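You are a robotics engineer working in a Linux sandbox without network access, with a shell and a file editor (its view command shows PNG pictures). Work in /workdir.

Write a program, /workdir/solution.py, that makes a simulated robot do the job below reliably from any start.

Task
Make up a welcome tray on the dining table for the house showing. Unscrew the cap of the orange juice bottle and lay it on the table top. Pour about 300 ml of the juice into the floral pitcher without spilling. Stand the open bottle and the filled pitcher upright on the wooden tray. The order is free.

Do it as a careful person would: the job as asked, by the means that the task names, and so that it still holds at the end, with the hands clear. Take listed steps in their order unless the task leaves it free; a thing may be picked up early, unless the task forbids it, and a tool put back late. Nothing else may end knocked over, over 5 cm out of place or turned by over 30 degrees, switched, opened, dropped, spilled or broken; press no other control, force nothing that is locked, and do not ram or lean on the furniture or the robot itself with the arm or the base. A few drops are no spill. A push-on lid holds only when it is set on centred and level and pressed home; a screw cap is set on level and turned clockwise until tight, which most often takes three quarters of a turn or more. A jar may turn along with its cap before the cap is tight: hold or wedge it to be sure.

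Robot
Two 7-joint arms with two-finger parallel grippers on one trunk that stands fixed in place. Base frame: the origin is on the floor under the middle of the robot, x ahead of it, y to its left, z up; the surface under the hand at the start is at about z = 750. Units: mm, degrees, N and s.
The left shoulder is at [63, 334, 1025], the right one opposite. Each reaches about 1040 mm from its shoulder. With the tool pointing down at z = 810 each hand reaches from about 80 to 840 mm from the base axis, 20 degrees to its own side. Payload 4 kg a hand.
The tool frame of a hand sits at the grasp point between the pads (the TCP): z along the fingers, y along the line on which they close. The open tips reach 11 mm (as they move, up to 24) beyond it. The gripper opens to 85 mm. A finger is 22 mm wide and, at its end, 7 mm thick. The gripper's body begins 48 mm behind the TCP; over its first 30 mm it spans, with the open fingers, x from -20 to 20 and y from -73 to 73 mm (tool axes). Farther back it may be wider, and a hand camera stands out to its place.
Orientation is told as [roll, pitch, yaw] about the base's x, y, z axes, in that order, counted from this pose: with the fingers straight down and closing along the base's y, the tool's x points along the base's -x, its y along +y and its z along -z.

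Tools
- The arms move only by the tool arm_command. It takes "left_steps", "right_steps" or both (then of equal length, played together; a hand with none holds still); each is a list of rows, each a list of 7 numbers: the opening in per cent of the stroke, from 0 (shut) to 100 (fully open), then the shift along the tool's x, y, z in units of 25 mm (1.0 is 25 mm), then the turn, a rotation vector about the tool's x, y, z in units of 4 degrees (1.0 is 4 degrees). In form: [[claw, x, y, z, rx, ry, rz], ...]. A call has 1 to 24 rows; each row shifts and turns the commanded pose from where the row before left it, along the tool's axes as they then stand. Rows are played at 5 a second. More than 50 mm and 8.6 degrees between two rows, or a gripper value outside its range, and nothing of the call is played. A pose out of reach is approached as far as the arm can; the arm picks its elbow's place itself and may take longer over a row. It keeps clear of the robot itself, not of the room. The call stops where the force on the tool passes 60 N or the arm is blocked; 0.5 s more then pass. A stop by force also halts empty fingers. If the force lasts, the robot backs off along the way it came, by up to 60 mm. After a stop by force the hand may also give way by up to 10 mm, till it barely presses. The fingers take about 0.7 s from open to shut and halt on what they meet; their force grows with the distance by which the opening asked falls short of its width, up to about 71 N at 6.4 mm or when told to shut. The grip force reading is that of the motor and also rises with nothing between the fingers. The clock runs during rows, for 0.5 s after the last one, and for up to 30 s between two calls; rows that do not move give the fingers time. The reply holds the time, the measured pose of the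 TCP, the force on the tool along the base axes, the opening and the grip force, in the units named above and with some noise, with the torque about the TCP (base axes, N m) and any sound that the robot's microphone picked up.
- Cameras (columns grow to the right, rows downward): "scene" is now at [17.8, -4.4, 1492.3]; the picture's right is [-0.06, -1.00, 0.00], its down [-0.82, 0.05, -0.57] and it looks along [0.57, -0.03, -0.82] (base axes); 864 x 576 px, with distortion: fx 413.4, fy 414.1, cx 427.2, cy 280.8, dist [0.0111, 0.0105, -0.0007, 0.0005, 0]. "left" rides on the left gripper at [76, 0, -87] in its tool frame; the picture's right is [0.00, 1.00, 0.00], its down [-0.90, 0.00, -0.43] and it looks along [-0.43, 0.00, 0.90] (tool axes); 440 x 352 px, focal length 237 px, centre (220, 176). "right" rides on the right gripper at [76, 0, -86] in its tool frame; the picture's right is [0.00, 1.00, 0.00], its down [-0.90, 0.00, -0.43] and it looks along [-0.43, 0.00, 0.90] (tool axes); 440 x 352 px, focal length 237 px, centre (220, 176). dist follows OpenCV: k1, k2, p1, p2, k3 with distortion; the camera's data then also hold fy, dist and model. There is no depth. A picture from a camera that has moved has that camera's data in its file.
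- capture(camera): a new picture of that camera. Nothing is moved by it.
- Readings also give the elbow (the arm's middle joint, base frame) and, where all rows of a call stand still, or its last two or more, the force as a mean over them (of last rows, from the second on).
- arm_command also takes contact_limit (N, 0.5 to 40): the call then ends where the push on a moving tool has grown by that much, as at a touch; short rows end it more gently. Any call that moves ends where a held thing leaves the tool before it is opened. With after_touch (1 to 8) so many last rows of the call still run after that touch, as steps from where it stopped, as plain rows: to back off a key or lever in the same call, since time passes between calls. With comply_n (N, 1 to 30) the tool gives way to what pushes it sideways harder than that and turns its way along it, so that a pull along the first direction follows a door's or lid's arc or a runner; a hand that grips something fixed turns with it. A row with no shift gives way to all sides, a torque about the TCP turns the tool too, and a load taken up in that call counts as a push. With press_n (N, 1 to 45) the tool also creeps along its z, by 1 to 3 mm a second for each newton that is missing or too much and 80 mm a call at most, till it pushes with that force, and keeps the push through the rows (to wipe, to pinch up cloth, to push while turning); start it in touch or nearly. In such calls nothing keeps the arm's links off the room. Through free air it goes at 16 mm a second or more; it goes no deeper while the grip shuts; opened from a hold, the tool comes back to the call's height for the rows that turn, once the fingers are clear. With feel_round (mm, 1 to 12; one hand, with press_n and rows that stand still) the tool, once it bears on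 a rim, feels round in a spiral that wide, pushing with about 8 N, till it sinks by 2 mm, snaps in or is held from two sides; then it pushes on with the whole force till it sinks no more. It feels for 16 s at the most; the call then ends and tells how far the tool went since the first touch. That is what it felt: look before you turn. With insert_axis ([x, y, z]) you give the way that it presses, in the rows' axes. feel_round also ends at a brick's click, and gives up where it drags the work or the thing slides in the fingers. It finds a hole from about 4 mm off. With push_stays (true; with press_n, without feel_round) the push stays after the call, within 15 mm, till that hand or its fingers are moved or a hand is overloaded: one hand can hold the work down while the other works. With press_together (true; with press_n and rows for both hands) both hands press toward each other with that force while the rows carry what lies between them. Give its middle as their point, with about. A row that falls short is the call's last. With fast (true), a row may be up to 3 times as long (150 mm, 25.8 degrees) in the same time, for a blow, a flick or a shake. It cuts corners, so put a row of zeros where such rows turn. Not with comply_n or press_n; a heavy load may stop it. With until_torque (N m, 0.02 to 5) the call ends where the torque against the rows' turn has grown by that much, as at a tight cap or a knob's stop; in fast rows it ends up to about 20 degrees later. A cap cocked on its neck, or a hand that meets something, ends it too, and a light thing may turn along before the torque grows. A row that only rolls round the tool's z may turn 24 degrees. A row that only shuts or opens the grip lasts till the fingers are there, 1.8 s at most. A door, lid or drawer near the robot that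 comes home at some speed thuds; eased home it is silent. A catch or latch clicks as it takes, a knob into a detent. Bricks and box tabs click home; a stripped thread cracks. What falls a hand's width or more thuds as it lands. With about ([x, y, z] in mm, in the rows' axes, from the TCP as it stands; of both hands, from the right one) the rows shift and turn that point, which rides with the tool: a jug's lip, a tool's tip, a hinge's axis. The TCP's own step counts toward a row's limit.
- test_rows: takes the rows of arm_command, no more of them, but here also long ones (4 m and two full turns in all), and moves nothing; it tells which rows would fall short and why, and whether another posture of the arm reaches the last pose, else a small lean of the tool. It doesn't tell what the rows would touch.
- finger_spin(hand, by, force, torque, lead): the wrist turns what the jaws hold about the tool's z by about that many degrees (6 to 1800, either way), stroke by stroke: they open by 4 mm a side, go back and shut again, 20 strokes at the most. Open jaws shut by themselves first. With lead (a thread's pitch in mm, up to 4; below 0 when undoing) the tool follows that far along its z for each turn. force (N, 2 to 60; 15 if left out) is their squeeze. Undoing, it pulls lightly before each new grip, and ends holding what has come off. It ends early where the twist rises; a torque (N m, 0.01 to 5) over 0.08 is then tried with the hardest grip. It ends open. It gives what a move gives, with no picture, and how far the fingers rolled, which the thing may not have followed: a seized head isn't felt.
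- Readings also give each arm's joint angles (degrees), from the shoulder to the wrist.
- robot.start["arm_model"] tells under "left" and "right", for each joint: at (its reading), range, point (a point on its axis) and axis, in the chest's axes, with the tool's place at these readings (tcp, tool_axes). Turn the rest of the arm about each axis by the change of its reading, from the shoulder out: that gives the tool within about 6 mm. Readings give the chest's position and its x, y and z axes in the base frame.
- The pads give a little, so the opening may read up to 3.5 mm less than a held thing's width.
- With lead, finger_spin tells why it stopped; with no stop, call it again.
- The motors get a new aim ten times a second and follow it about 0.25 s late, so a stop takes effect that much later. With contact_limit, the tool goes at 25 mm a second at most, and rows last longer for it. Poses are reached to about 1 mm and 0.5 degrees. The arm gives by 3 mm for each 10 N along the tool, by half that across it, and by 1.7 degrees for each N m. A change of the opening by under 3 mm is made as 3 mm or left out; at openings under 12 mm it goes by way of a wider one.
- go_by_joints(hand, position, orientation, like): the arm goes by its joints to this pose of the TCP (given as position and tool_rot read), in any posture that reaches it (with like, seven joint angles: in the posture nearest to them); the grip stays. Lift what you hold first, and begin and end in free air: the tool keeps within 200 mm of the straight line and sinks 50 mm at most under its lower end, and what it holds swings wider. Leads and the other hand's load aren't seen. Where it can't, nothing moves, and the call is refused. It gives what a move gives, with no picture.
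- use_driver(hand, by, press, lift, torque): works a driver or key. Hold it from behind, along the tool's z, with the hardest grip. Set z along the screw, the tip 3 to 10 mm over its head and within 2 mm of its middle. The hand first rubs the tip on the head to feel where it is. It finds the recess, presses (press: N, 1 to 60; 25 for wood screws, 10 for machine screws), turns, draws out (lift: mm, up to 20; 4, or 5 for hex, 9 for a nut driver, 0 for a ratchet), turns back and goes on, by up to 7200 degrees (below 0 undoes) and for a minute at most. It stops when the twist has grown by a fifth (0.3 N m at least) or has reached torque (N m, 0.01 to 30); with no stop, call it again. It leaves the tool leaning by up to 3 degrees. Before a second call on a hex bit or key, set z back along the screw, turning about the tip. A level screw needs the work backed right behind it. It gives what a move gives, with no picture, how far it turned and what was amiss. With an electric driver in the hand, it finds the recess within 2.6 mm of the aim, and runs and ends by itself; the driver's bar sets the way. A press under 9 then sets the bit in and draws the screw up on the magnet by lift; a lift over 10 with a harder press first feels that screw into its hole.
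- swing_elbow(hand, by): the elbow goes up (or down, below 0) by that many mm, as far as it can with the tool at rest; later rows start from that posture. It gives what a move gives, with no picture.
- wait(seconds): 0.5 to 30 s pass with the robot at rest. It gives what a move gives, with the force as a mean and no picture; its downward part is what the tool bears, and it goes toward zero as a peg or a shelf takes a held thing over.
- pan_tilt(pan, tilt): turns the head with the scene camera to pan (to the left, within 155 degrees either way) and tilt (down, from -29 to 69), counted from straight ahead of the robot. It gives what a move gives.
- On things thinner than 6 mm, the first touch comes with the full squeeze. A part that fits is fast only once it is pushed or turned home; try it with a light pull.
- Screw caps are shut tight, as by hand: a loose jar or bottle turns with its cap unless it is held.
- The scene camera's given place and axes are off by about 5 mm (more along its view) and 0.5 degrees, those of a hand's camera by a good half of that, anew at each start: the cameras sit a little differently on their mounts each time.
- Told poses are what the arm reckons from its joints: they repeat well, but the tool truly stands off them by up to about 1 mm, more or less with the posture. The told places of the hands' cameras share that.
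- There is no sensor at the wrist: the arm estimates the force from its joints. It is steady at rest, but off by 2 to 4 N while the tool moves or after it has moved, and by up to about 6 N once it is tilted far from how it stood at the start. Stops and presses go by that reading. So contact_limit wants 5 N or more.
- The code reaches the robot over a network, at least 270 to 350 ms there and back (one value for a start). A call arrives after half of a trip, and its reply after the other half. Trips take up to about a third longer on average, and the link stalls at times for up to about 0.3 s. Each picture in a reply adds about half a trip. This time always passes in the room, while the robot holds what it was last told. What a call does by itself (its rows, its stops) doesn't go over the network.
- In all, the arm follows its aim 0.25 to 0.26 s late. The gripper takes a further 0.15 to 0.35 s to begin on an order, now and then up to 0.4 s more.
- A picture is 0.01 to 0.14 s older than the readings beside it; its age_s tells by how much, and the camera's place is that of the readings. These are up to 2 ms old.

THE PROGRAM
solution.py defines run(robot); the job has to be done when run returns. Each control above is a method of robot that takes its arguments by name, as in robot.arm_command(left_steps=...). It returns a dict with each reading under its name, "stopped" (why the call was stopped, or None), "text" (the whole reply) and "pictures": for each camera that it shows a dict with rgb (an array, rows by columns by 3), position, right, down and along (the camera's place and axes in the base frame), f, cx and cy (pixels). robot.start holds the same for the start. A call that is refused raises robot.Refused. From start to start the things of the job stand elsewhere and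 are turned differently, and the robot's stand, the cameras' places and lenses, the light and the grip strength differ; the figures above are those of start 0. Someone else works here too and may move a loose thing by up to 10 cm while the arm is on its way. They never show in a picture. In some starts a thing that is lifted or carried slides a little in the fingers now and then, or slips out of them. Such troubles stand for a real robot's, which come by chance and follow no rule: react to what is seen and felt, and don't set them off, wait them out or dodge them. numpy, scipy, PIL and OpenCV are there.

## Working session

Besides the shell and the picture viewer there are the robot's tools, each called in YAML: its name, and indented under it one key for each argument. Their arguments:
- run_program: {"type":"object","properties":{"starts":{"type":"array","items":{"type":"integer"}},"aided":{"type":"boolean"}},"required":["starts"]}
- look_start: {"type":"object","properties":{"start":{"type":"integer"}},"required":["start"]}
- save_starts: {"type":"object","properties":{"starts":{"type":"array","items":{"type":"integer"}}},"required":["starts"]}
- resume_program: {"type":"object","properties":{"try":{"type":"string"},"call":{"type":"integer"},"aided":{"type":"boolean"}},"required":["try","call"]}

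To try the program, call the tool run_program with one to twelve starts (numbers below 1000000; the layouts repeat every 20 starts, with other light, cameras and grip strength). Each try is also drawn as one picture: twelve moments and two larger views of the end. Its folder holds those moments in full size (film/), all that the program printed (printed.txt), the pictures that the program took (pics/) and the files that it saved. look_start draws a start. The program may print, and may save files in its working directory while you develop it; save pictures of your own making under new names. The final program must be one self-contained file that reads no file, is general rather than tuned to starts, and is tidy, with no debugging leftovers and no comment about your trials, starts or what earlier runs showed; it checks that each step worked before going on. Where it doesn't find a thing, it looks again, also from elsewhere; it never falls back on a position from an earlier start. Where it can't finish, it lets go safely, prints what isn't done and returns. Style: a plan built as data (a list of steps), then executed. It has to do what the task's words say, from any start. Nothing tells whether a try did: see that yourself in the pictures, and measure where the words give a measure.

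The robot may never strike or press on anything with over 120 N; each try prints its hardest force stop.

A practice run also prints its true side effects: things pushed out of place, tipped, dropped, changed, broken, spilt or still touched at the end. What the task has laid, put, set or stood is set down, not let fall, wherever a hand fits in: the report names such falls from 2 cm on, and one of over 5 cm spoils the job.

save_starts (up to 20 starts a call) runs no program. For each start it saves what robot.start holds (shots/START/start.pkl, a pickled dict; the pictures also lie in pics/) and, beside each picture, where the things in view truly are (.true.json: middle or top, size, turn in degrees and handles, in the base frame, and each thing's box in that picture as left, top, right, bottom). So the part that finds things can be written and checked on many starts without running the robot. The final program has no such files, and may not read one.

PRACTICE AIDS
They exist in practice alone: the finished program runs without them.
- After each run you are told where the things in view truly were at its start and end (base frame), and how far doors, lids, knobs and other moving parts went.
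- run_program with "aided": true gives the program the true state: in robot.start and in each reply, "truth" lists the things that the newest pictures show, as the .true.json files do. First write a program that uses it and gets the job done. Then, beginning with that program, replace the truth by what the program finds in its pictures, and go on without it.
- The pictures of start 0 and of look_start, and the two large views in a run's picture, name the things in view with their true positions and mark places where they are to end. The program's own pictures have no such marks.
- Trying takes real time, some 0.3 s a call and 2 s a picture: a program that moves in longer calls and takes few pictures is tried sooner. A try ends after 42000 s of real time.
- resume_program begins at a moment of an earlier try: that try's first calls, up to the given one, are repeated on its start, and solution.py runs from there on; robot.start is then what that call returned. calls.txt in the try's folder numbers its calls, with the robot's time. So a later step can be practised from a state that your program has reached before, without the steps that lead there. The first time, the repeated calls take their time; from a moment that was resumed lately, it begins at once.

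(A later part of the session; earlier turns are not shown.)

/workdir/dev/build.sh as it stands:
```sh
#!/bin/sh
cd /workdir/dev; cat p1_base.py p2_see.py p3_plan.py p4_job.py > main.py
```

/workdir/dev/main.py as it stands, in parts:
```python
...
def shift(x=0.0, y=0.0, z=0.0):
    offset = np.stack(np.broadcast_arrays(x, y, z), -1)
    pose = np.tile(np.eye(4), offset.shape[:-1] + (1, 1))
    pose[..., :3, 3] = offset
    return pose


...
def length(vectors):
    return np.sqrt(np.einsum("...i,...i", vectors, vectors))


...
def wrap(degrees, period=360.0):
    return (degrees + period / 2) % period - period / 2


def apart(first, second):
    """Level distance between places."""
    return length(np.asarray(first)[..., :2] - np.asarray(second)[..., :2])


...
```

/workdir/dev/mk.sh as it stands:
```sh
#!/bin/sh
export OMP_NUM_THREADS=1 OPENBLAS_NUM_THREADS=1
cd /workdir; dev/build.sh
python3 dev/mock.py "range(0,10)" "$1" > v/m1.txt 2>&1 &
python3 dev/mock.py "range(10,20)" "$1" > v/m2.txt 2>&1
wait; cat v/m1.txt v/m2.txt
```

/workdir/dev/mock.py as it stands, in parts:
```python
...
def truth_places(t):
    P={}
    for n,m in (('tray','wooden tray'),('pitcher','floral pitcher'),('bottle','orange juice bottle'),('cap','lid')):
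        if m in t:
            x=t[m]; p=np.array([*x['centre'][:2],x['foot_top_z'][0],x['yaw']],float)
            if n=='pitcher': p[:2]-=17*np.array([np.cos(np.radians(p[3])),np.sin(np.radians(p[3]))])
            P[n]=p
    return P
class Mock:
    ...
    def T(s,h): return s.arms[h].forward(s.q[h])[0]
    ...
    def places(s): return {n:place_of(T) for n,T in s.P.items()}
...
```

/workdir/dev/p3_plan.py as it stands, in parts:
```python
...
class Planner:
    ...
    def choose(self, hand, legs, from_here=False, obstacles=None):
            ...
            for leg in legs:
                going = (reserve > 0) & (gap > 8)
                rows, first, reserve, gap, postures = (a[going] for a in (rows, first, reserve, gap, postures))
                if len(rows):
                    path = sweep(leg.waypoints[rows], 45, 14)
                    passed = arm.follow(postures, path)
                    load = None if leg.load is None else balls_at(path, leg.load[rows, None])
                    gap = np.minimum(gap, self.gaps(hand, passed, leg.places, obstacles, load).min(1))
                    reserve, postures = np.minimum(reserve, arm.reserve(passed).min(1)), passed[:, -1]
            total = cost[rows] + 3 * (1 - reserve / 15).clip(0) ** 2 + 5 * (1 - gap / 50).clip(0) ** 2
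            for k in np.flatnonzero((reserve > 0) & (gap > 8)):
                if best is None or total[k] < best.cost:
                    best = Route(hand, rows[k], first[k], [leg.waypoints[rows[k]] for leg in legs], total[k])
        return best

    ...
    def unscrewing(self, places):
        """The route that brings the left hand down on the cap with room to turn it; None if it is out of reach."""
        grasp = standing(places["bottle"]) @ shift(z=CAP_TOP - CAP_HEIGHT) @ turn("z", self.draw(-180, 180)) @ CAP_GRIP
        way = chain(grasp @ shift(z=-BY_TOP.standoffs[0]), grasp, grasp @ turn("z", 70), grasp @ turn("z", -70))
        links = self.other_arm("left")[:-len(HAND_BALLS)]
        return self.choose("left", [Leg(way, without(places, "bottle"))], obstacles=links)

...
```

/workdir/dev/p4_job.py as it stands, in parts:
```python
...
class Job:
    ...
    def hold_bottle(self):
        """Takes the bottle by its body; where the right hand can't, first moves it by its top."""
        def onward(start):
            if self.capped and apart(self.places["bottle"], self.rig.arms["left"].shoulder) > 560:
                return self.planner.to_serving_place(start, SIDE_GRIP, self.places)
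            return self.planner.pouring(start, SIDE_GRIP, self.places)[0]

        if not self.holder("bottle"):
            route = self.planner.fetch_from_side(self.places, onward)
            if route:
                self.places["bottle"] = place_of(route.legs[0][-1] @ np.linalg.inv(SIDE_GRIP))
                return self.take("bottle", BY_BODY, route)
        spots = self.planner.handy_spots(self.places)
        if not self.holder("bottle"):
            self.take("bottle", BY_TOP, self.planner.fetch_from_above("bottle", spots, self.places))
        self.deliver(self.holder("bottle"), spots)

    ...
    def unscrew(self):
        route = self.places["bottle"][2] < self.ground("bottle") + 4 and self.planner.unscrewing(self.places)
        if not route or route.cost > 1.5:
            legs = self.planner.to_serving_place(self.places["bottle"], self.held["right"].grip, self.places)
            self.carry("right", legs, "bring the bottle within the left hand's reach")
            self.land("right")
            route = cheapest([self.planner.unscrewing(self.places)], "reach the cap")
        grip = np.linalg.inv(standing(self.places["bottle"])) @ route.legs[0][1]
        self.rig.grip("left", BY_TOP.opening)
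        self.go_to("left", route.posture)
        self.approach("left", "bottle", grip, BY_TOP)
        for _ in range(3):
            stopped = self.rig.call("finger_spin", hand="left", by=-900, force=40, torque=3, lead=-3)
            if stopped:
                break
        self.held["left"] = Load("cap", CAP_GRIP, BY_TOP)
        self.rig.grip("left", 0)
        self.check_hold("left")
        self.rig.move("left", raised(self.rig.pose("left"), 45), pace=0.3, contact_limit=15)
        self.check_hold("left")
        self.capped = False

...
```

```bash
cd /workdir; python3 - <<'E'
s=open('dev/p3_plan.py').read()
s=s.replace('''                    reserve, postures = np.minimum(reserve, arm.reserve(passed).min(1)), passed[:, -1]
''','''                    jump = np.abs(np.diff(passed, axis=1, prepend=postures[:, None])).max(-1)
                    reserve = np.minimum(reserve, np.minimum(arm.reserve(passed), 36 - jump).min(1))
                    postures = passed[:, -1]
''')
open('dev/p3_plan.py','w').write(s)
s=open('dev/p4_job.py').read()
s=s.replace('''            if self.capped and apart(self.places["bottle"], self.rig.arms["left"].shoulder) > 560:''','''            if self.capped and not self.planner.unscrewing(self.places):''')
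s=s.replace("            if route:\n","            if route and route.cost < 7:\n")
s=s.replace("if not route or route.cost > 1.5:","if not route:")
open('dev/p4_job.py','w').write(s)
E
cat > dev/wrap.py <<'E'
"""Development wrapper: logs calls, records pictures with the truth, optionally feeds the truth to the job."""
import sys,os,pickle,time; sys.path.insert(0,'/workdir/dev')
import main as M
from main import *
from mock import truth_places
np.set_printoptions(precision=1,suppress=True,linewidth=190)
NAMES={'tray':'wooden tray','pitcher':'floral pitcher','bottle':'orange juice bottle','cap':'lid'}
class Spy:
    def __init__(s,robot):
        s.robot=robot; s.start=robot.start; s.Refused=robot.Refused; s.n=0; s.truth={}; s.fresh=set(); s.job=None; s.note(robot.start); s.last={}
        s.dir='/workdir/data/'+os.path.basename(os.getcwd()); os.makedirs(s.dir,exist_ok=True); s.t0=time.time()
        pickle.dump({k:v for k,v in robot.start.items() if k!='pictures'},open(s.dir+'/start.pk','wb'))
    def note(s,r):
        s.fresh={t['name'] for t in r.get('truth',[])}
        for t in r.get('truth',[]): s.truth[t['name']]=t
    def __getattr__(s,name):
        def f(**kw):
            s.n+=1; r=getattr(s.robot,name)(**kw); s.note(r); job=s.job
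            h=kw.get('hand') or ('left' if 'left_steps' in kw else 'right')
            if name=='capture':
                c=kw['camera']; p=dict(r['pictures'][c]); rgb=p.pop('rgb'); s.file=f'{s.dir}/{s.n:03d}_{c}'
                cv2.imwrite(s.file+'.png',np.asarray(rgb)[...,::-1])
                s.meta=dict(picture=p,camera=c,truth=dict(s.truth),fresh=s.fresh,reading={k:v for k,v in job.rig.reading.items() if k not in('pictures','arm_model','truth','text')},
                    held={k:(v.name,v.grip) for k,v in job.held.items()},places={k:v.copy() for k,v in job.places.items()},capped=job.capped,asks=[],caller=[sys._getframe(i).f_code.co_name for i in range(2,6)])
                s.save(); line=f'  {s.n} capture {c}'
            else:
                line=f"  {s.n} t={r['time']:.0f} {name[:6]} {h[0]} p={np.array(r[h+'_position']).round().astype(int)} w={r[h+'_grip_width']} F={np.array(r[h+'_force'])} T={np.array(r[h+'_ft_torque'])*10}"
                if r['stopped']: line+=' STOP '+str(r['stopped'])
                if r.get('sound'): line+=' SOUND '+str(r['sound'])
                if name=='finger_spin': line+=f" q={r[h+'_joint angles']}"
                for hh,L in job.held.items():
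                    if NAMES[L.name] in s.fresh and hh==h:
                        t=s.truth[NAMES[L.name]]; T=shift(*r[h+'_position']); T[:3,:3]=Rotation.from_euler('xyz',r[h+'_tool_rot'],degrees=True).as_matrix()*[-1,1,-1]
                        B=T@np.linalg.inv(L.grip); c=B@[{'pitcher':17}.get(L.name,0),0,{'pitcher':93,'bottle':116.5,'cap':7.5}[L.name],1]
                        line+=f" held {L.name} off={(np.array(t['centre'])-c[:3])@B[:3,:3]} tilt={t['tilt']}"
            held=[L.name for L in job.held.values()]
            for k,n in NAMES.items():
                if n in s.fresh:
                    t=s.truth[n]; now=np.array([*t['centre'],t['yaw'],t['tilt']],float)
                    if k in held or (k=='cap' and job.capped): s.last.pop(k,0); continue
                    if k in s.last and (length(now[:3]-s.last[k][:3])>2.5 or abs(wrap(now[3]-s.last[k][3]))>2.5 or now[4]!=s.last[k][4]): line+=f' MOVED {k} {s.last[k]} -> {now}'
                    s.last[k]=now
            print(line); return r
        return f
    def save(s): pickle.dump(s.meta,open(s.file+'.pk','wb'))
def make(use_truth,shadow=False):
    def run(robot):
        spy=Spy(robot); Base=M.Job; own=Base.locate; init=Base.__init__
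        def __init__(self,r): spy.job=self; init(self,r)
        def locate(self,name,view,near=None):
            spy.meta['asks'].append((name,None if near is None else near.copy())); spy.save()
            found=own(self,name,view,near) if shadow or not use_truth else None
            true=truth_places(spy.truth).get(name) if NAMES[name] in spy.fresh else None
            if true is not None:
                per={'bottle':90,'tray':180}.get(name,360)
                if found is not None: print(f'     see {name} err',np.r_[(found-true)[:3],wrap(found[3]-true[3],per)])
                elif shadow or not use_truth: print(f'     see {name} NOT FOUND')
                if near is not None: true[3]=near[3]+wrap(true[3]-near[3],per)
                if spy.truth[NAMES[name]]['tilt']>10: true=None
            elif not use_truth: print(f'     see {name}',found)
            return true if use_truth else found
        Base.__init__=__init__; Base.locate=locate
        try: M.run(spy)
        finally: Base.__init__=init; Base.locate=own; print('real time',round(time.time()-spy.t0))
    return run
E
cat > solution.py <<'E'
import sys; sys.path.insert(0,'/workdir/dev')
import wrap
run=wrap.make(True)
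E
dev/mk.sh "[0]" | cut -c1-220
```

```text
0 0 Done. t=250 calls=95 cpu=3 res=6 d=208 l1.3/0.2s r2.6/0.1s l1.1/0.1s l-/0.0s r3.0/0.1s l-/0.0s r2.4/0.3s l0.0/0.0s l2.8/0.5s r0.8/0.3s l5.0/0.0s r0.7/0.1s
1 0 Done. t=241 calls=92 cpu=3 res=9 d=204 l2.2/0.1s r4.9/0.1s l1.9/0.2s l-/0.0s r2.1/0.2s l-/0.0s r2.0/0.2s l0.1/0.1s l2.7/0.5s r0.9/0.3s l5.1/0.0s r0.9/0.1s
2 0 Done. t=252 calls=94 cpu=4 res=4 d=207 l0.9/0.1s r2.7/0.1s l0.9/0.1s l-/0.0s r5.7/0.2s l-/0.0s r3.3/0.2s l0.2/0.0s l2.7/0.4s r1.4/0.3s l1.7/0.0s r1.4/0.3s
3 0 Done. t=274 calls=108 cpu=5 res=10 d=224 l2.0/0.1s r2.9/0.1s l1.2/0.1s l0.0/0.1s r-/0.2s r5.1/0.3s l0.4/0.1s r1.7/0.2s l0.4/0.1s l0.0/0.0s r3.6/0.3s l0.0/0.1s l2.9/0.4s r1.1/0.4s l1.9/0.0s r1.7/0.4s
4 0 Done. t=221 calls=83 cpu=3 res=10 d=210 l2.3/0.1s r8.3/0.0s l1.9/0.2s l0.0/0.1s r2.1/0.3s l0.0/0.1s l2.5/0.4s r2.0/0.4s l5.3/0.0s r0.9/0.0s
5 0 Done. t=233 calls=85 cpu=3 res=8 d=205 l1.3/0.1s r3.4/0.1s l1.0/0.1s l0.0/0.0s r2.2/0.1s l0.0/0.0s l2.6/0.4s r2.1/0.6s l1.7/0.0s r3.1/0.4s
6 0 Done. t=266 calls=103 cpu=4 res=9 d=255 l3.1/0.2s r3.1/0.1s r2.6/0.1s l-/0.0s r-/0.0s r5.4/0.1s l0.9/0.1s r0.9/0.1s l0.6/0.1s l0.2/0.1s r1.7/0.4s l0.2/0.1s l2.5/0.4s r1.6/0.4s l1.8/0.0s r6.5/0.7s
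7 0 Done. t=250 calls=93 cpu=3 res=8 d=213 l0.7/0.1s r2.4/0.1s l0.6/0.1s l-/0.0s r5.0/0.1s l-/0.0s r2.5/0.2s l0.2/0.1s l3.5/0.5s r1.0/0.3s l3.9/0.0s r1.9/0.3s
8 0 Done. t=259 calls=104 cpu=5 res=-1 d=232 l0.7/0.1s r2.5/0.1s l0.5/0.1s l-/0.0s r22.4/0.3s r4.9/0.3s l3.0/0.1s r3.1/0.1s l1.8/0.3s l0.1/0.1s r2.7/0.2s l0.1/0.1s l3.0/0.5s r2.5/0.2s l5.2/0.0s r1.5/0.3s
9 0 Done. t=223 calls=84 cpu=3 res=10 d=201 l2.7/0.1s r2.8/0.1s l1.0/0.1s l0.0/0.1s r1.7/0.2s l0.0/0.1s l3.4/0.4s r1.6/0.2s l5.2/0.0s r0.6/0.1s
10 0 Done. t=242 calls=91 cpu=5 res=4 d=238 l3.3/0.5s r5.5/0.4s l3.7/0.5s l1.0/0.2s r1.5/0.4s l1.0/0.2s l2.8/0.4s r1.5/0.5s l1.7/0.0s r1.5/0.3s
11 0 Done. t=259 calls=105 cpu=4 res=10 d=200 l2.3/0.1s r2.9/0.1s l0.8/0.1s l0.0/0.1s r-/0.1s r2.8/0.1s l0.6/0.1s r1.9/0.1s l0.6/0.1s l0.0/0.1s r1.6/0.3s l0.0/0.0s l3.3/0.4s r0.7/0.2s l5.1/0.0s r0.7/0.1s
12 0 Done. t=236 calls=92 cpu=3 res=7 d=201 l0.7/0.1s r2.8/0.1s l0.6/0.1s l-/0.0s r5.6/0.1s l-/0.0s r1.8/0.2s l0.0/0.0s l2.7/0.4s r0.7/0.2s l4.4/0.0s r0.8/0.0s
13 0 Done. t=261 calls=104 cpu=4 res=10 d=204 l2.6/0.1s r4.9/0.0s l2.2/0.1s l0.4/0.2s r-/0.0s r2.7/0.1s l0.4/0.0s r0.4/0.0s r0.4/0.0s l0.0/0.0s r1.6/0.4s l0.0/0.0s l2.5/0.4s r1.6/0.5s l1.7/0.0s r0.7/0.0s
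14 0 Done. t=277 calls=112 cpu=4 res=4 d=224 l2.9/0.1s r2.8/0.1s r2.6/0.1s l-/0.0s r-/0.3s r3.8/0.1s l0.8/0.1s r0.4/0.0s r0.4/0.0s l0.3/0.2s r1.0/0.2s l0.3/0.2s l3.1/0.4s r1.0/0.4s l2.0/0.0s r6.8/0.3s
15 0 Done. t=232 calls=93 cpu=3 res=8 d=204 l0.6/0.1s r2.2/0.1s l0.6/0.1s l0.0/0.1s r1.6/0.3s l0.0/0.0s l3.1/0.4s r1.6/0.4s l4.3/0.0s r0.8/0.0s r0.5/0.0s
     ['Trouble: the right hand did not get through: short'] 
16 0 Done. t=278 calls=115 cpu=4 res=2 d=203 l2.3/0.1s r1.4/0.1s r1.2/0.1s l-/0.0s r-/0.0s r3.0/0.1s l2.6/0.2s r1.1/0.1s r2.8/0.2s l0.0/0.0s r1.6/0.2s l0.0/0.1s l6.5/0.4s r0.7/0.2s l3.2/0.0s r0.7/0.0s
     ['Trouble: there is no free way for the right arm'] 
17 0 Done. t=261 calls=107 cpu=4 res=7 d=202 l1.3/0.1s r4.0/0.1s l1.0/0.1s l0.0/0.1s r-/0.1s r2.5/0.1s l0.4/0.0s r0.9/0.2s l0.4/0.0s l0.0/0.0s r1.5/0.3s l0.0/0.1s l2.8/0.4s r1.7/0.4s l4.8/0.0s r1.2/0.2s
18 0 Done. t=250 calls=94 cpu=3 res=6 d=242 l1.8/0.1s r3.0/0.1s l1.7/0.2s l-/0.0s r4.8/0.1s l-/0.0s r2.2/0.2s l0.0/0.0s l2.8/0.5s r0.9/0.3s l3.6/0.0s r1.7/0.3s
19 0 Done. t=262 calls=105 cpu=3 res=7 d=198 l3.7/0.1s r4.7/0.1s l2.1/0.1s l0.0/0.1s r-/0.2s r2.4/0.1s l0.4/0.0s r0.4/0.0s l0.4/0.0s l0.0/0.1s r1.4/0.1s l0.0/0.1s l2.5/0.4s r1.4/0.2s l3.4/0.0s r0.7/0.0s
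```

run_program:
  starts: [0,3]
  aided: true

```text
start 0: the program crashed; ended at 196 s after 77 calls; force stops 0; side effects: juice broken; juice is still touched; juice/cap is still touched; picture: runs/007_start0/film.png
truly, at the start (base frame, mm): orange juice bottle middle [301.0, -303.0, 866.0], turned 178.0 degrees; dining table top top [670.0, -90.0, 750.0], turned 90.0 degrees; floral pitcher middle [495.0, -317.0, 843.0], turned -105.0 degrees; wooden tray middle [545.0, 298.0, 781.0], turned -9.0 degrees; lid middle [301.0, -303.0, 979.0], turned 178.0 degrees
truly, at the end (base frame, mm): orange juice bottle middle [429.0, -25.0, 867.0], turned -171.0 degrees; floral pitcher middle [466.0, 312.0, 852.0], turned -47.0 degrees; wooden tray middle [545.0, 298.0, 781.0], turned -9.0 degrees; lid middle [428.0, -26.0, 1032.0], turned 128.0 degrees
0.2] held cap off=[ 0.8  0.9 -0.5] tilt=0
  69 t=184 arm_co l p=[ 429  -26 1049] w=40.0 F=[-0.1  0.2  0.7] T=[-0.6 -2.1  0.1] held cap off=[ 1.3  0.7 -0.4] tilt=0
184 s: lay the cap on the table
Trouble: there is no free way to set the cap down
184 s: find the tray, the pitcher and the bottle
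  70 t=186 pan_ti r p=[431 -32 852] w=55.1 F=[ 1.5 -0.2 -6.7] T=[3.1 1.3 4.3] held bottle off=[3.4 0.5 0. ] tilt=0
  71 capture scene
186 s: lay the cap on the table
Trouble: there is no free way to set the cap down
186 s: find the tray, the pitcher and the bottle
  72 t=189 pan_ti r p=[431 -32 852] w=55.1 F=[ 1.5 -0.1 -6.7] T=[3.3 1.3 4.6] held bottle off=[3.4 0.5 0. ] tilt=0
  73 capture scene
189 s: lay the cap on the table
Trouble: there is no free way to set the cap down
189 s: find the tray, the pitcher and the bottle
  74 t=192 pan_ti r p=[431 -32 852] w=55.1 F=[ 1.5 -0.1 -6.7] T=[3.4 1.1 4.5] held bottle off=[3.4 0.5 0. ] tilt=0
  75 capture scene
192 s: lay the cap on the table
Trouble: there is no free way to set the cap down
192 s: find the tray, the pitcher and the bottle
  76 t=196 pan_ti r p=[431 -32 852] w=55.1 F=[ 1.5 -0.2 -6.7] T=[3.3 1.2 4.5] held bottle off=[3.4 0.5 0. ] tilt=0
  77 capture scene
Not done: lay the cap on the table
real time 312
Traceback (most recent call last):
  File "/workdir/dev/wrap.py", line 63, in run
    try: M.run(spy)
         ~~~~~^^^^^
  File "/workdir/dev/main.py", line 922, in run
    job.let_go()
    ~~~~~~~~~~^^
  File "/workdir/dev/main.py", line 898, in let_go
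    self.deliver(hand, self.planner.table_spots(self.held[hand].name, self.places))
    ~~~~~~~~~~~~^^^^^^^^^^^^^^^^^^^^^^^^^^^^^^^^^^^^^^^^^^^^^^^^^^^^^^^^^^^^^^^^^^^
  File "/workdir/dev/main.py", line 786, in deliver
    self.carry(hand, self.planner.delivery(name, self.places[name], grip, spots, self.places), f"set the {name} down")
    ~~~~~~~~~~^^^^^^^^^^^^^^^^^^^^^^^^^^^^^^^^^^^^^^^^^^^^^^^^^^^^^^^^^^^^^^^^^^^^^^^^^^^^^^^^^^^^^^^^^^^^^^^^^^^^^^^^
  File "/workdir/dev/main.py", line 754, in carry
    route = cheapest([self.planner.choose(hand, legs, from_here=True)], purpose)
  File "/workdir/dev/main.py", line 428, in cheapest
    raise Trouble(f"there is no free way to {purpose}")
main.Trouble: there is no free way to set the bottle down

start 3: the program crashed; ended at 260 s after 113 calls; force stops 0; side effects: juice is still touched; picture: runs/007_start3/film.png
truly, at the start (base frame, mm): orange juice bottle middle [340.0, -86.0, 866.0], turned -14.0 degrees; dining table top top [620.0, -40.0, 750.0], turned 90.0 degrees; floral pitcher middle [489.0, -307.0, 843.0], turned -104.0 degrees; wooden tray middle [468.0, 279.0, 781.0], turned -90.0 degrees; lid middle [340.0, -86.0, 979.0], turned -14.0 degrees
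truly, at the end (base frame, mm): orange juice bottle middle [571.0, 360.0, 918.0], turned 2.0 degrees; dining table top top [620.0, -40.0, 750.0], turned 90.0 degrees; floral pitcher middle [436.0, 363.0, 852.0], turned -117.0 degrees; wooden tray middle [468.0, 279.0, 781.0], turned -90.0 degrees; lid middle [607.0, -58.0, 757.0], turned -101.0 degrees
0 1180] w=68.0 F=[-0.6 -0.4 -0.5] T=[ 2.3 -0.4 -0.3]
  105 t=250 pan_ti r p=[580 360 885] w=61.6 F=[ 3.6  2.1 -2.1] T=[-2.2  1.6  5.8] held bottle off=[ 1.8 -0.2 -0.4] tilt=4
  106 capture scene
250 s: pour 300 ml into the pitcher
  107 t=253 arm_co r p=[568 352 885] w=61.6 F=[ 1.8  0.6 -3.6] T=[-2.4  2.2  2.7] STOP stopped in row 4 (right hand): the arm was blocked; the commanded pose is now the measured one held bottle off=[ 2.6  0.6 -0.4] tilt=4
Trouble: the right hand did not get through: stopped in row 4 (right hand): the arm was blocked; the commanded pose is now the measured one
253 s: find the tray, the pitcher and the bottle
  108 t=254 go_by_ l p=[ 291  500 1180] w=68.0 F=[ 0.2  0.2 -1.5] T=[ 0.8  1.2 -0.3]
  109 t=256 pan_ti r p=[570 354 902] w=61.6 F=[ 0.3  1.3 -2.8] T=[-3.   2.   0.8] held bottle off=[ 1.9 -0.1 -0.5] tilt=2
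  110 capture scene
256 s: pour 300 ml into the pitcher
Trouble: there is no free way to pour
256 s: find the tray, the pitcher and the bottle
  111 t=258 go_by_ l p=[ 291  500 1180] w=68.0 F=[ 0.3  0.4 -1.5] T=[ 0.8  1.3 -0.4]
  112 t=259 pan_ti r p=[570 354 902] w=61.6 F=[ 0.4  1.3 -2.7] T=[-3.   1.9  0.8] held bottle off=[ 1.9 -0.1 -0.6] tilt=2
  113 capture scene
Not done: pour 300 ml into the pitcher
real time 386
Traceback (most recent call last):
  File "/workdir/dev/wrap.py", line 63, in run
    try: M.run(spy)
         ~~~~~^^^^^
  File "/workdir/dev/main.py", line 922, in run
    job.let_go()
    ~~~~~~~~~~^^
  File "/workdir/dev/main.py", line 898, in let_go
    self.deliver(hand, self.planner.table_spots(self.held[hand].name, self.places))
    ~~~~~~~~~~~~^^^^^^^^^^^^^^^^^^^^^^^^^^^^^^^^^^^^^^^^^^^^^^^^^^^^^^^^^^^^^^^^^^^
  File "/workdir/dev/main.py", line 786, in deliver
    self.carry(hand, self.planner.delivery(name, self.places[name], grip, spots, self.places), f"set the {name} down")
    ~~~~~~~~~~^^^^^^^^^^^^^^^^^^^^^^^^^^^^^^^^^^^^^^^^^^^^^^^^^^^^^^^^^^^^^^^^^^^^^^^^^^^^^^^^^^^^^^^^^^^^^^^^^^^^^^^^
  File "/workdir/dev/main.py", line 754, in carry
    route = cheapest([self.planner.choose(hand, legs, from_here=True)], purpose)
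  File "/workdir/dev/main.py", line 428, in cheapest
    raise Trouble(f"there is no free way to {purpose}")
main.Trouble: there is no free way to set the bottle down
```

```bash
cd /workdir; cat runs/007_start0/printed.txt | cut -c1-250 | head -95
```

```text
0 s: find the tray, the pitcher and the bottle
  1 t=5 go_by_ l p=[ 447  296 1199] w=85.3 F=[ 0.3 -1.6 -0.3] T=[ 1.6 -0.2  0.8]
  2 t=10 go_by_ l p=[ 290  500 1180] w=85.3 F=[ 0.3 -0.5 -0.3] T=[ 1.2 -0.6 -1.9]
  3 t=19 go_by_ r p=[ 290 -500 1180] w=85.3 F=[-0.3 -0.5 -1.5] T=[1.2 0.6 0.8]
  4 t=20 pan_ti r p=[ 290 -500 1180] w=85.3 F=[-0.3 -0.4 -1.5] T=[1.1 0.5 0.9]
  5 capture scene
20 s: stand the pitcher on the tray
  6 t=23 arm_co l p=[ 290  500 1180] w=47.2 F=[ 0.2 -0.1 -0.5] T=[ 0.7 -0.5 -2. ]
  7 t=27 go_by_ l p=[ 530  195 1175] w=47.2 F=[ 0.1 -0.7  0.9] T=[ 0.9 -0.8 -0.4]
  8 t=30 go_by_ l p=[ 419 -251 1048] w=47.2 F=[ 0.1 -0.1  0. ] T=[-0.8 -0.9 -0.6]
  9 t=32 arm_co l p=[ 419 -250 1048] w=47.2 F=[ 0.9 -0.7  0.7] T=[ 1.   0.1 -0.7]
  10 capture left
  11 t=34 arm_co l p=[ 436 -260  980] w=47.2 F=[0.7 1.1 0.6] T=[-2.9 -0.1 -0.9] MOVED pitcher [ 495. -317.  843. -105.    0.] -> [ 552. -335.  843. -104.    0.]
  12 capture left MOVED pitcher [ 552. -335.  843. -104.    0.] -> [ 555. -336.  843. -103.    0.]
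Trouble: the pitcher has been moved
34 s: find the tray, the pitcher and the bottle
  13 t=38 go_by_ l p=[ 542  192 1154] w=47.2 F=[ 0.6 -1.  -0.4] T=[ 0.3  0.3 -0.1]
  14 t=42 go_by_ l p=[ 290  500 1180] w=47.2 F=[-1.  -1.7 -0.6] T=[ 3.8 -1.6 -1.2]
  15 t=43 go_by_ r p=[ 290 -500 1180] w=85.3 F=[-0.1  0.  -0.4] T=[0.5 1.1 1. ]
  16 t=44 pan_ti r p=[ 290 -500 1180] w=85.3 F=[-0.1  0.1 -0.4] T=[0.4 0.8 1.1]
  17 capture scene
44 s: stand the pitcher on the tray
  18 t=47 arm_co r p=[ 290 -500 1180] w=47.2 F=[-0.1  0.1 -0.4] T=[0.2 0.8 1.1]
  19 t=50 go_by_ r p=[ 366 -466 1122] w=47.2 F=[ 0.1 -0.4 -1.2] T=[-0.5  1.1  0.2]
  20 t=54 go_by_ r p=[ 426 -411 1047] w=47.2 F=[-1.  -0.6 -0.6] T=[ 1.9 -0.3  0. ]
  21 t=57 go_by_ r p=[ 464 -318 1048] w=47.2 F=[-0.1 -0.5 -2.2] T=[ 2.  -0.8  0.2]
  22 t=58 arm_co r p=[ 463 -319 1047] w=47.2 F=[ 0.6  0.  -0.8] T=[1.1 0.7 0.2]
  23 capture right
  24 t=60 arm_co r p=[ 485 -318  981] w=47.2 F=[-1.2 -0.7 -1.7] T=[ 2.4 -0.9 -0.5]
  25 capture right
  26 t=62 arm_co r p=[ 485 -319  981] w=47.2 F=[-2.4 -0.4 -1.8] T=[ 2.5 -2.4 -0.5]
  27 t=65 arm_co r p=[ 499 -319  933] w=47.2 F=[-0.8 -0.5 -1.4] T=[ 1.7 -0.4  0.2]
  28 t=67 arm_co r p=[ 499 -319  933] w=6.5 F=[-0.2 -3.9 -0.7] T=[ 4.3 -3.7 -0.4] held pitcher off=[-0.7 -1.  -0.8] tilt=0
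  29 t=69 arm_co r p=[ 500 -320 1025] w=6.5 F=[-0.7 -1.  -9.8] T=[ 3.2  1.7 -0.9] held pitcher off=[-1.3 -1.5 -1.1] tilt=2
  30 t=74 arm_co r p=[ 457  -24 1024] w=6.5 F=[-0.8 -0.6 -7.3] T=[ 0.7  2.8 -0.3] held pitcher off=[-1.5 -1.6 -1.2] tilt=1
  31 t=78 arm_co r p=[ 424  279 1026] w=6.5 F=[-1.   0.7 -8.3] T=[-0.6  1.1  0.7] held pitcher off=[-1.3 -2.1 -1.2] tilt=1
  32 t=80 arm_co r p=[424 277 971] w=6.5 F=[-3.1  0.5 -7. ] T=[-1.5 -1.6 -0.7] held pitcher off=[-0.9 -1.5 -1.4] tilt=1
  33 t=85 arm_co r p=[423 277 944] w=6.5 F=[ 0.   0.1 -6.3] T=[1.3 4.  1.5] STOP stopped in row 21 (right hand): the force on the tool changed by as much as was asked; the commanded pose now lies on the row's line, as far along as the tool got held p
  34 t=88 arm_co r p=[424 278 943] w=47.5 F=[-0.3 -1.2 -1.5] T=[3.8 0.5 1.5]
  35 t=89 arm_co r p=[415 264 996] w=47.5 F=[-0.3 -1.1 -1.3] T=[2.9 0.4 0.7]
89 s: find the tray, the pitcher and the bottle
  36 t=90 go_by_ l p=[ 290  500 1180] w=47.2 F=[-0.7  0.  -0.9] T=[ 1.7 -1.8 -1.1]
  37 t=93 go_by_ r p=[ 536  -12 1073] w=47.5 F=[-1.6 -0.7 -2. ] T=[ 1.6 -1.2  0.1]
  38 t=96 go_by_ r p=[ 484 -322 1172] w=47.5 F=[ 0.8 -0.2 -1.8] T=[-0.3  2.2 -2. ]
  39 t=98 go_by_ r p=[ 290 -500 1180] w=47.5 F=[-0.7  0.5 -1.1] T=[-0.6  0.1 -1. ]
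  40 t=100 pan_ti r p=[ 290 -500 1180] w=47.5 F=[-0.8  0.5 -1.1] T=[-0.7  0.  -0.9]
  41 capture scene
100 s: take hold of the bottle
  42 t=102 arm_co r p=[ 290 -500 1180] w=85.3 F=[-0.7  0.6 -1. ] T=[-0.8  0.2 -0.8]
  43 t=105 go_by_ r p=[ 324 -469 1063] w=85.3 F=[-0.7 -0.6  0.6] T=[ 1.3  0.  -0.7]
  44 t=108 go_by_ r p=[ 310 -442  969] w=85.3 F=[0.8 0.7 0. ] T=[-0.8  0.3  3.8]
  45 t=112 go_by_ r p=[ 296 -454 1041] w=85.3 F=[ 1.7  0.5 -1.5] T=[4.8 2.  4.7]
  46 capture right
  47 t=115 arm_co r p=[ 296 -453  881] w=85.3 F=[ 1.4  1.2 -1.4] T=[3.9 0.8 4.2]
  48 capture right
  49 t=117 arm_co r p=[ 299 -374  865] w=85.3 F=[ 0.8 -2.6 -2.3] T=[8.5 0.9 3.7]
  50 capture right
  51 t=118 arm_co r p=[ 299 -373  864] w=85.3 F=[ 1.1 -2.8 -0.8] T=[6.7 1.1 4.1]
  52 t=122 arm_co r p=[ 300 -307  850] w=85.3 F=[-0.3 -2.8 -0.6] T=[5.1 1.4 2.1]
  53 t=125 arm_co r p=[ 301 -308  851] w=63.7 F=[ 1.1 -1.8  0. ] T=[9.6 1.8 2.9] held bottle off=[ 1.8 -0.  -0.3] tilt=0
125 s: unscrew the cap
  54 t=127 arm_co r p=[ 301 -308  941] w=63.7 F=[  0.9   0.2 -10. ] T=[8.  0.5 3.5] held bottle off=[ 1.6  0.1 -1.1] tilt=0
  55 t=130 arm_co r p=[ 366 -169  942] w=63.7 F=[ 1.6 -2.  -8.7] T=[6.1 1.1 4.3] held bottle off=[ 2.4 -0.3 -0.6] tilt=0
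  56 t=132 arm_co r p=[430 -33 943] w=63.7 F=[-1.1 -2.3 -8.1] T=[5.5 0.2 0.9] held bottle off=[ 1.7  0.1 -0.4] tilt=0
  57 t=134 arm_co r p=[430 -33 880] w=63.7 F=[ 1.7  0.1 -7.8] T=[3.4 2.2 5.4] held bottle off=[ 1.7  0.1 -1. ] tilt=0
  58 t=139 arm_co r p=[431 -32 851] w=63.7 F=[ 0.9 -0.3 -5.8] T=[5.1 2.2 2.3] STOP stopped in row 19 (right hand): the force on the tool changed by as much as was asked; the commanded pose now lies on the row's line, as far along as the tool got held
  59 t=140 arm_co l p=[ 290  500 1180] w=68.4 F=[-0.4 -0.2 -0.1] T=[ 1.6 -2.2 -0.6]
  60 t=145 go_by_ l p=[ 430  -29 1115] w=68.4 F=[ 1.  -1.4 -0.6] T=[2.2 1.4 0. ]
  61 t=146 arm_co l p=[ 430  -28 1115] w=68.4 F=[ 0.2 -1.  -0.7] T=[ 1.3  0.  -0.4]
  62 capture left
  63 t=148 arm_co l p=[ 430  -26 1051] w=68.4 F=[-0.9 -0.1  0.3] T=[-0.7 -2.3 -0.5]
  64 capture left
  65 t=150 arm_co l p=[ 431  -26 1050] w=68.4 F=[-1.2 -0.9  0.8] T=[ 0.4 -2.8  0. ]
  66 t=153 arm_co l p=[430 -26 995] w=68.4 F=[ 1.  -0.2 -0.2] T=[-0.3  1.2 -0.1]
  67 t=180 finger l p=[ 430  -26 1004] w=40.0 F=[-0.7  0.1 -0.1] T=[ 0.3 -2.6 -0.4] STOP it has come off its thread and is still held q=[69.8, 33.9, 46.1, 76.0, -24.0, 79.5, -175.7]
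  68 t=181 arm_co l p=[ 430  -26 1004] w=40.0 F=[-0.7  0.  -0.1] T=[ 0.7 -2.3 -0.2] held cap off=[ 0.8  0.9 -0.5] tilt=0
  69 t=184 arm_co l p=[ 429  -26 1049] w=40.0 F=[-0.1  0.2  0.7] T=[-0.6 -2.1  0.1] held cap off=[ 1.3  0.7 -0.4] tilt=0
184 s: lay the cap on the table
Trouble: there is no free way to set the cap down
184 s: find the tray, the pitcher and the bottle
  70 t=186 pan_ti r p=[431 -32 852] w=55.1 F=[ 1.5 -0.2 -6.7] T=[3.1 1.3 4.3] held bottle off=[3.4 0.5 0. ] tilt=0
  71 capture scene
186 s: lay the cap on the table
Trouble: there is no free way to set the cap down
186 s: find the tray, the pitcher and the bottle
  72 t=189 pan_ti r p=[431 -32 852] w=55.1 F=[ 1.5 -0.1 -6.7] T=[3.3 1.3 4.6] held bottle off=[3.4 0.5 0. ] tilt=0
  73 capture scene
189 s: lay the cap on the table
Trouble: there is no free way to set the cap down
189 s: find the tray, the pitcher and the bottle
  74 t=192 pan_ti r p=[431 -32 852] w=55.1 F=[ 1.5 -0.1 -6.7] T=[3.4 1.1 4.5] held bottle off=[3.4 0.5 0. ] tilt=0
  75 capture scene
192 s: lay the cap on the table
Trouble: there is no free way to set the cap down
192 s: find the tray, the pitcher and the bottle
```

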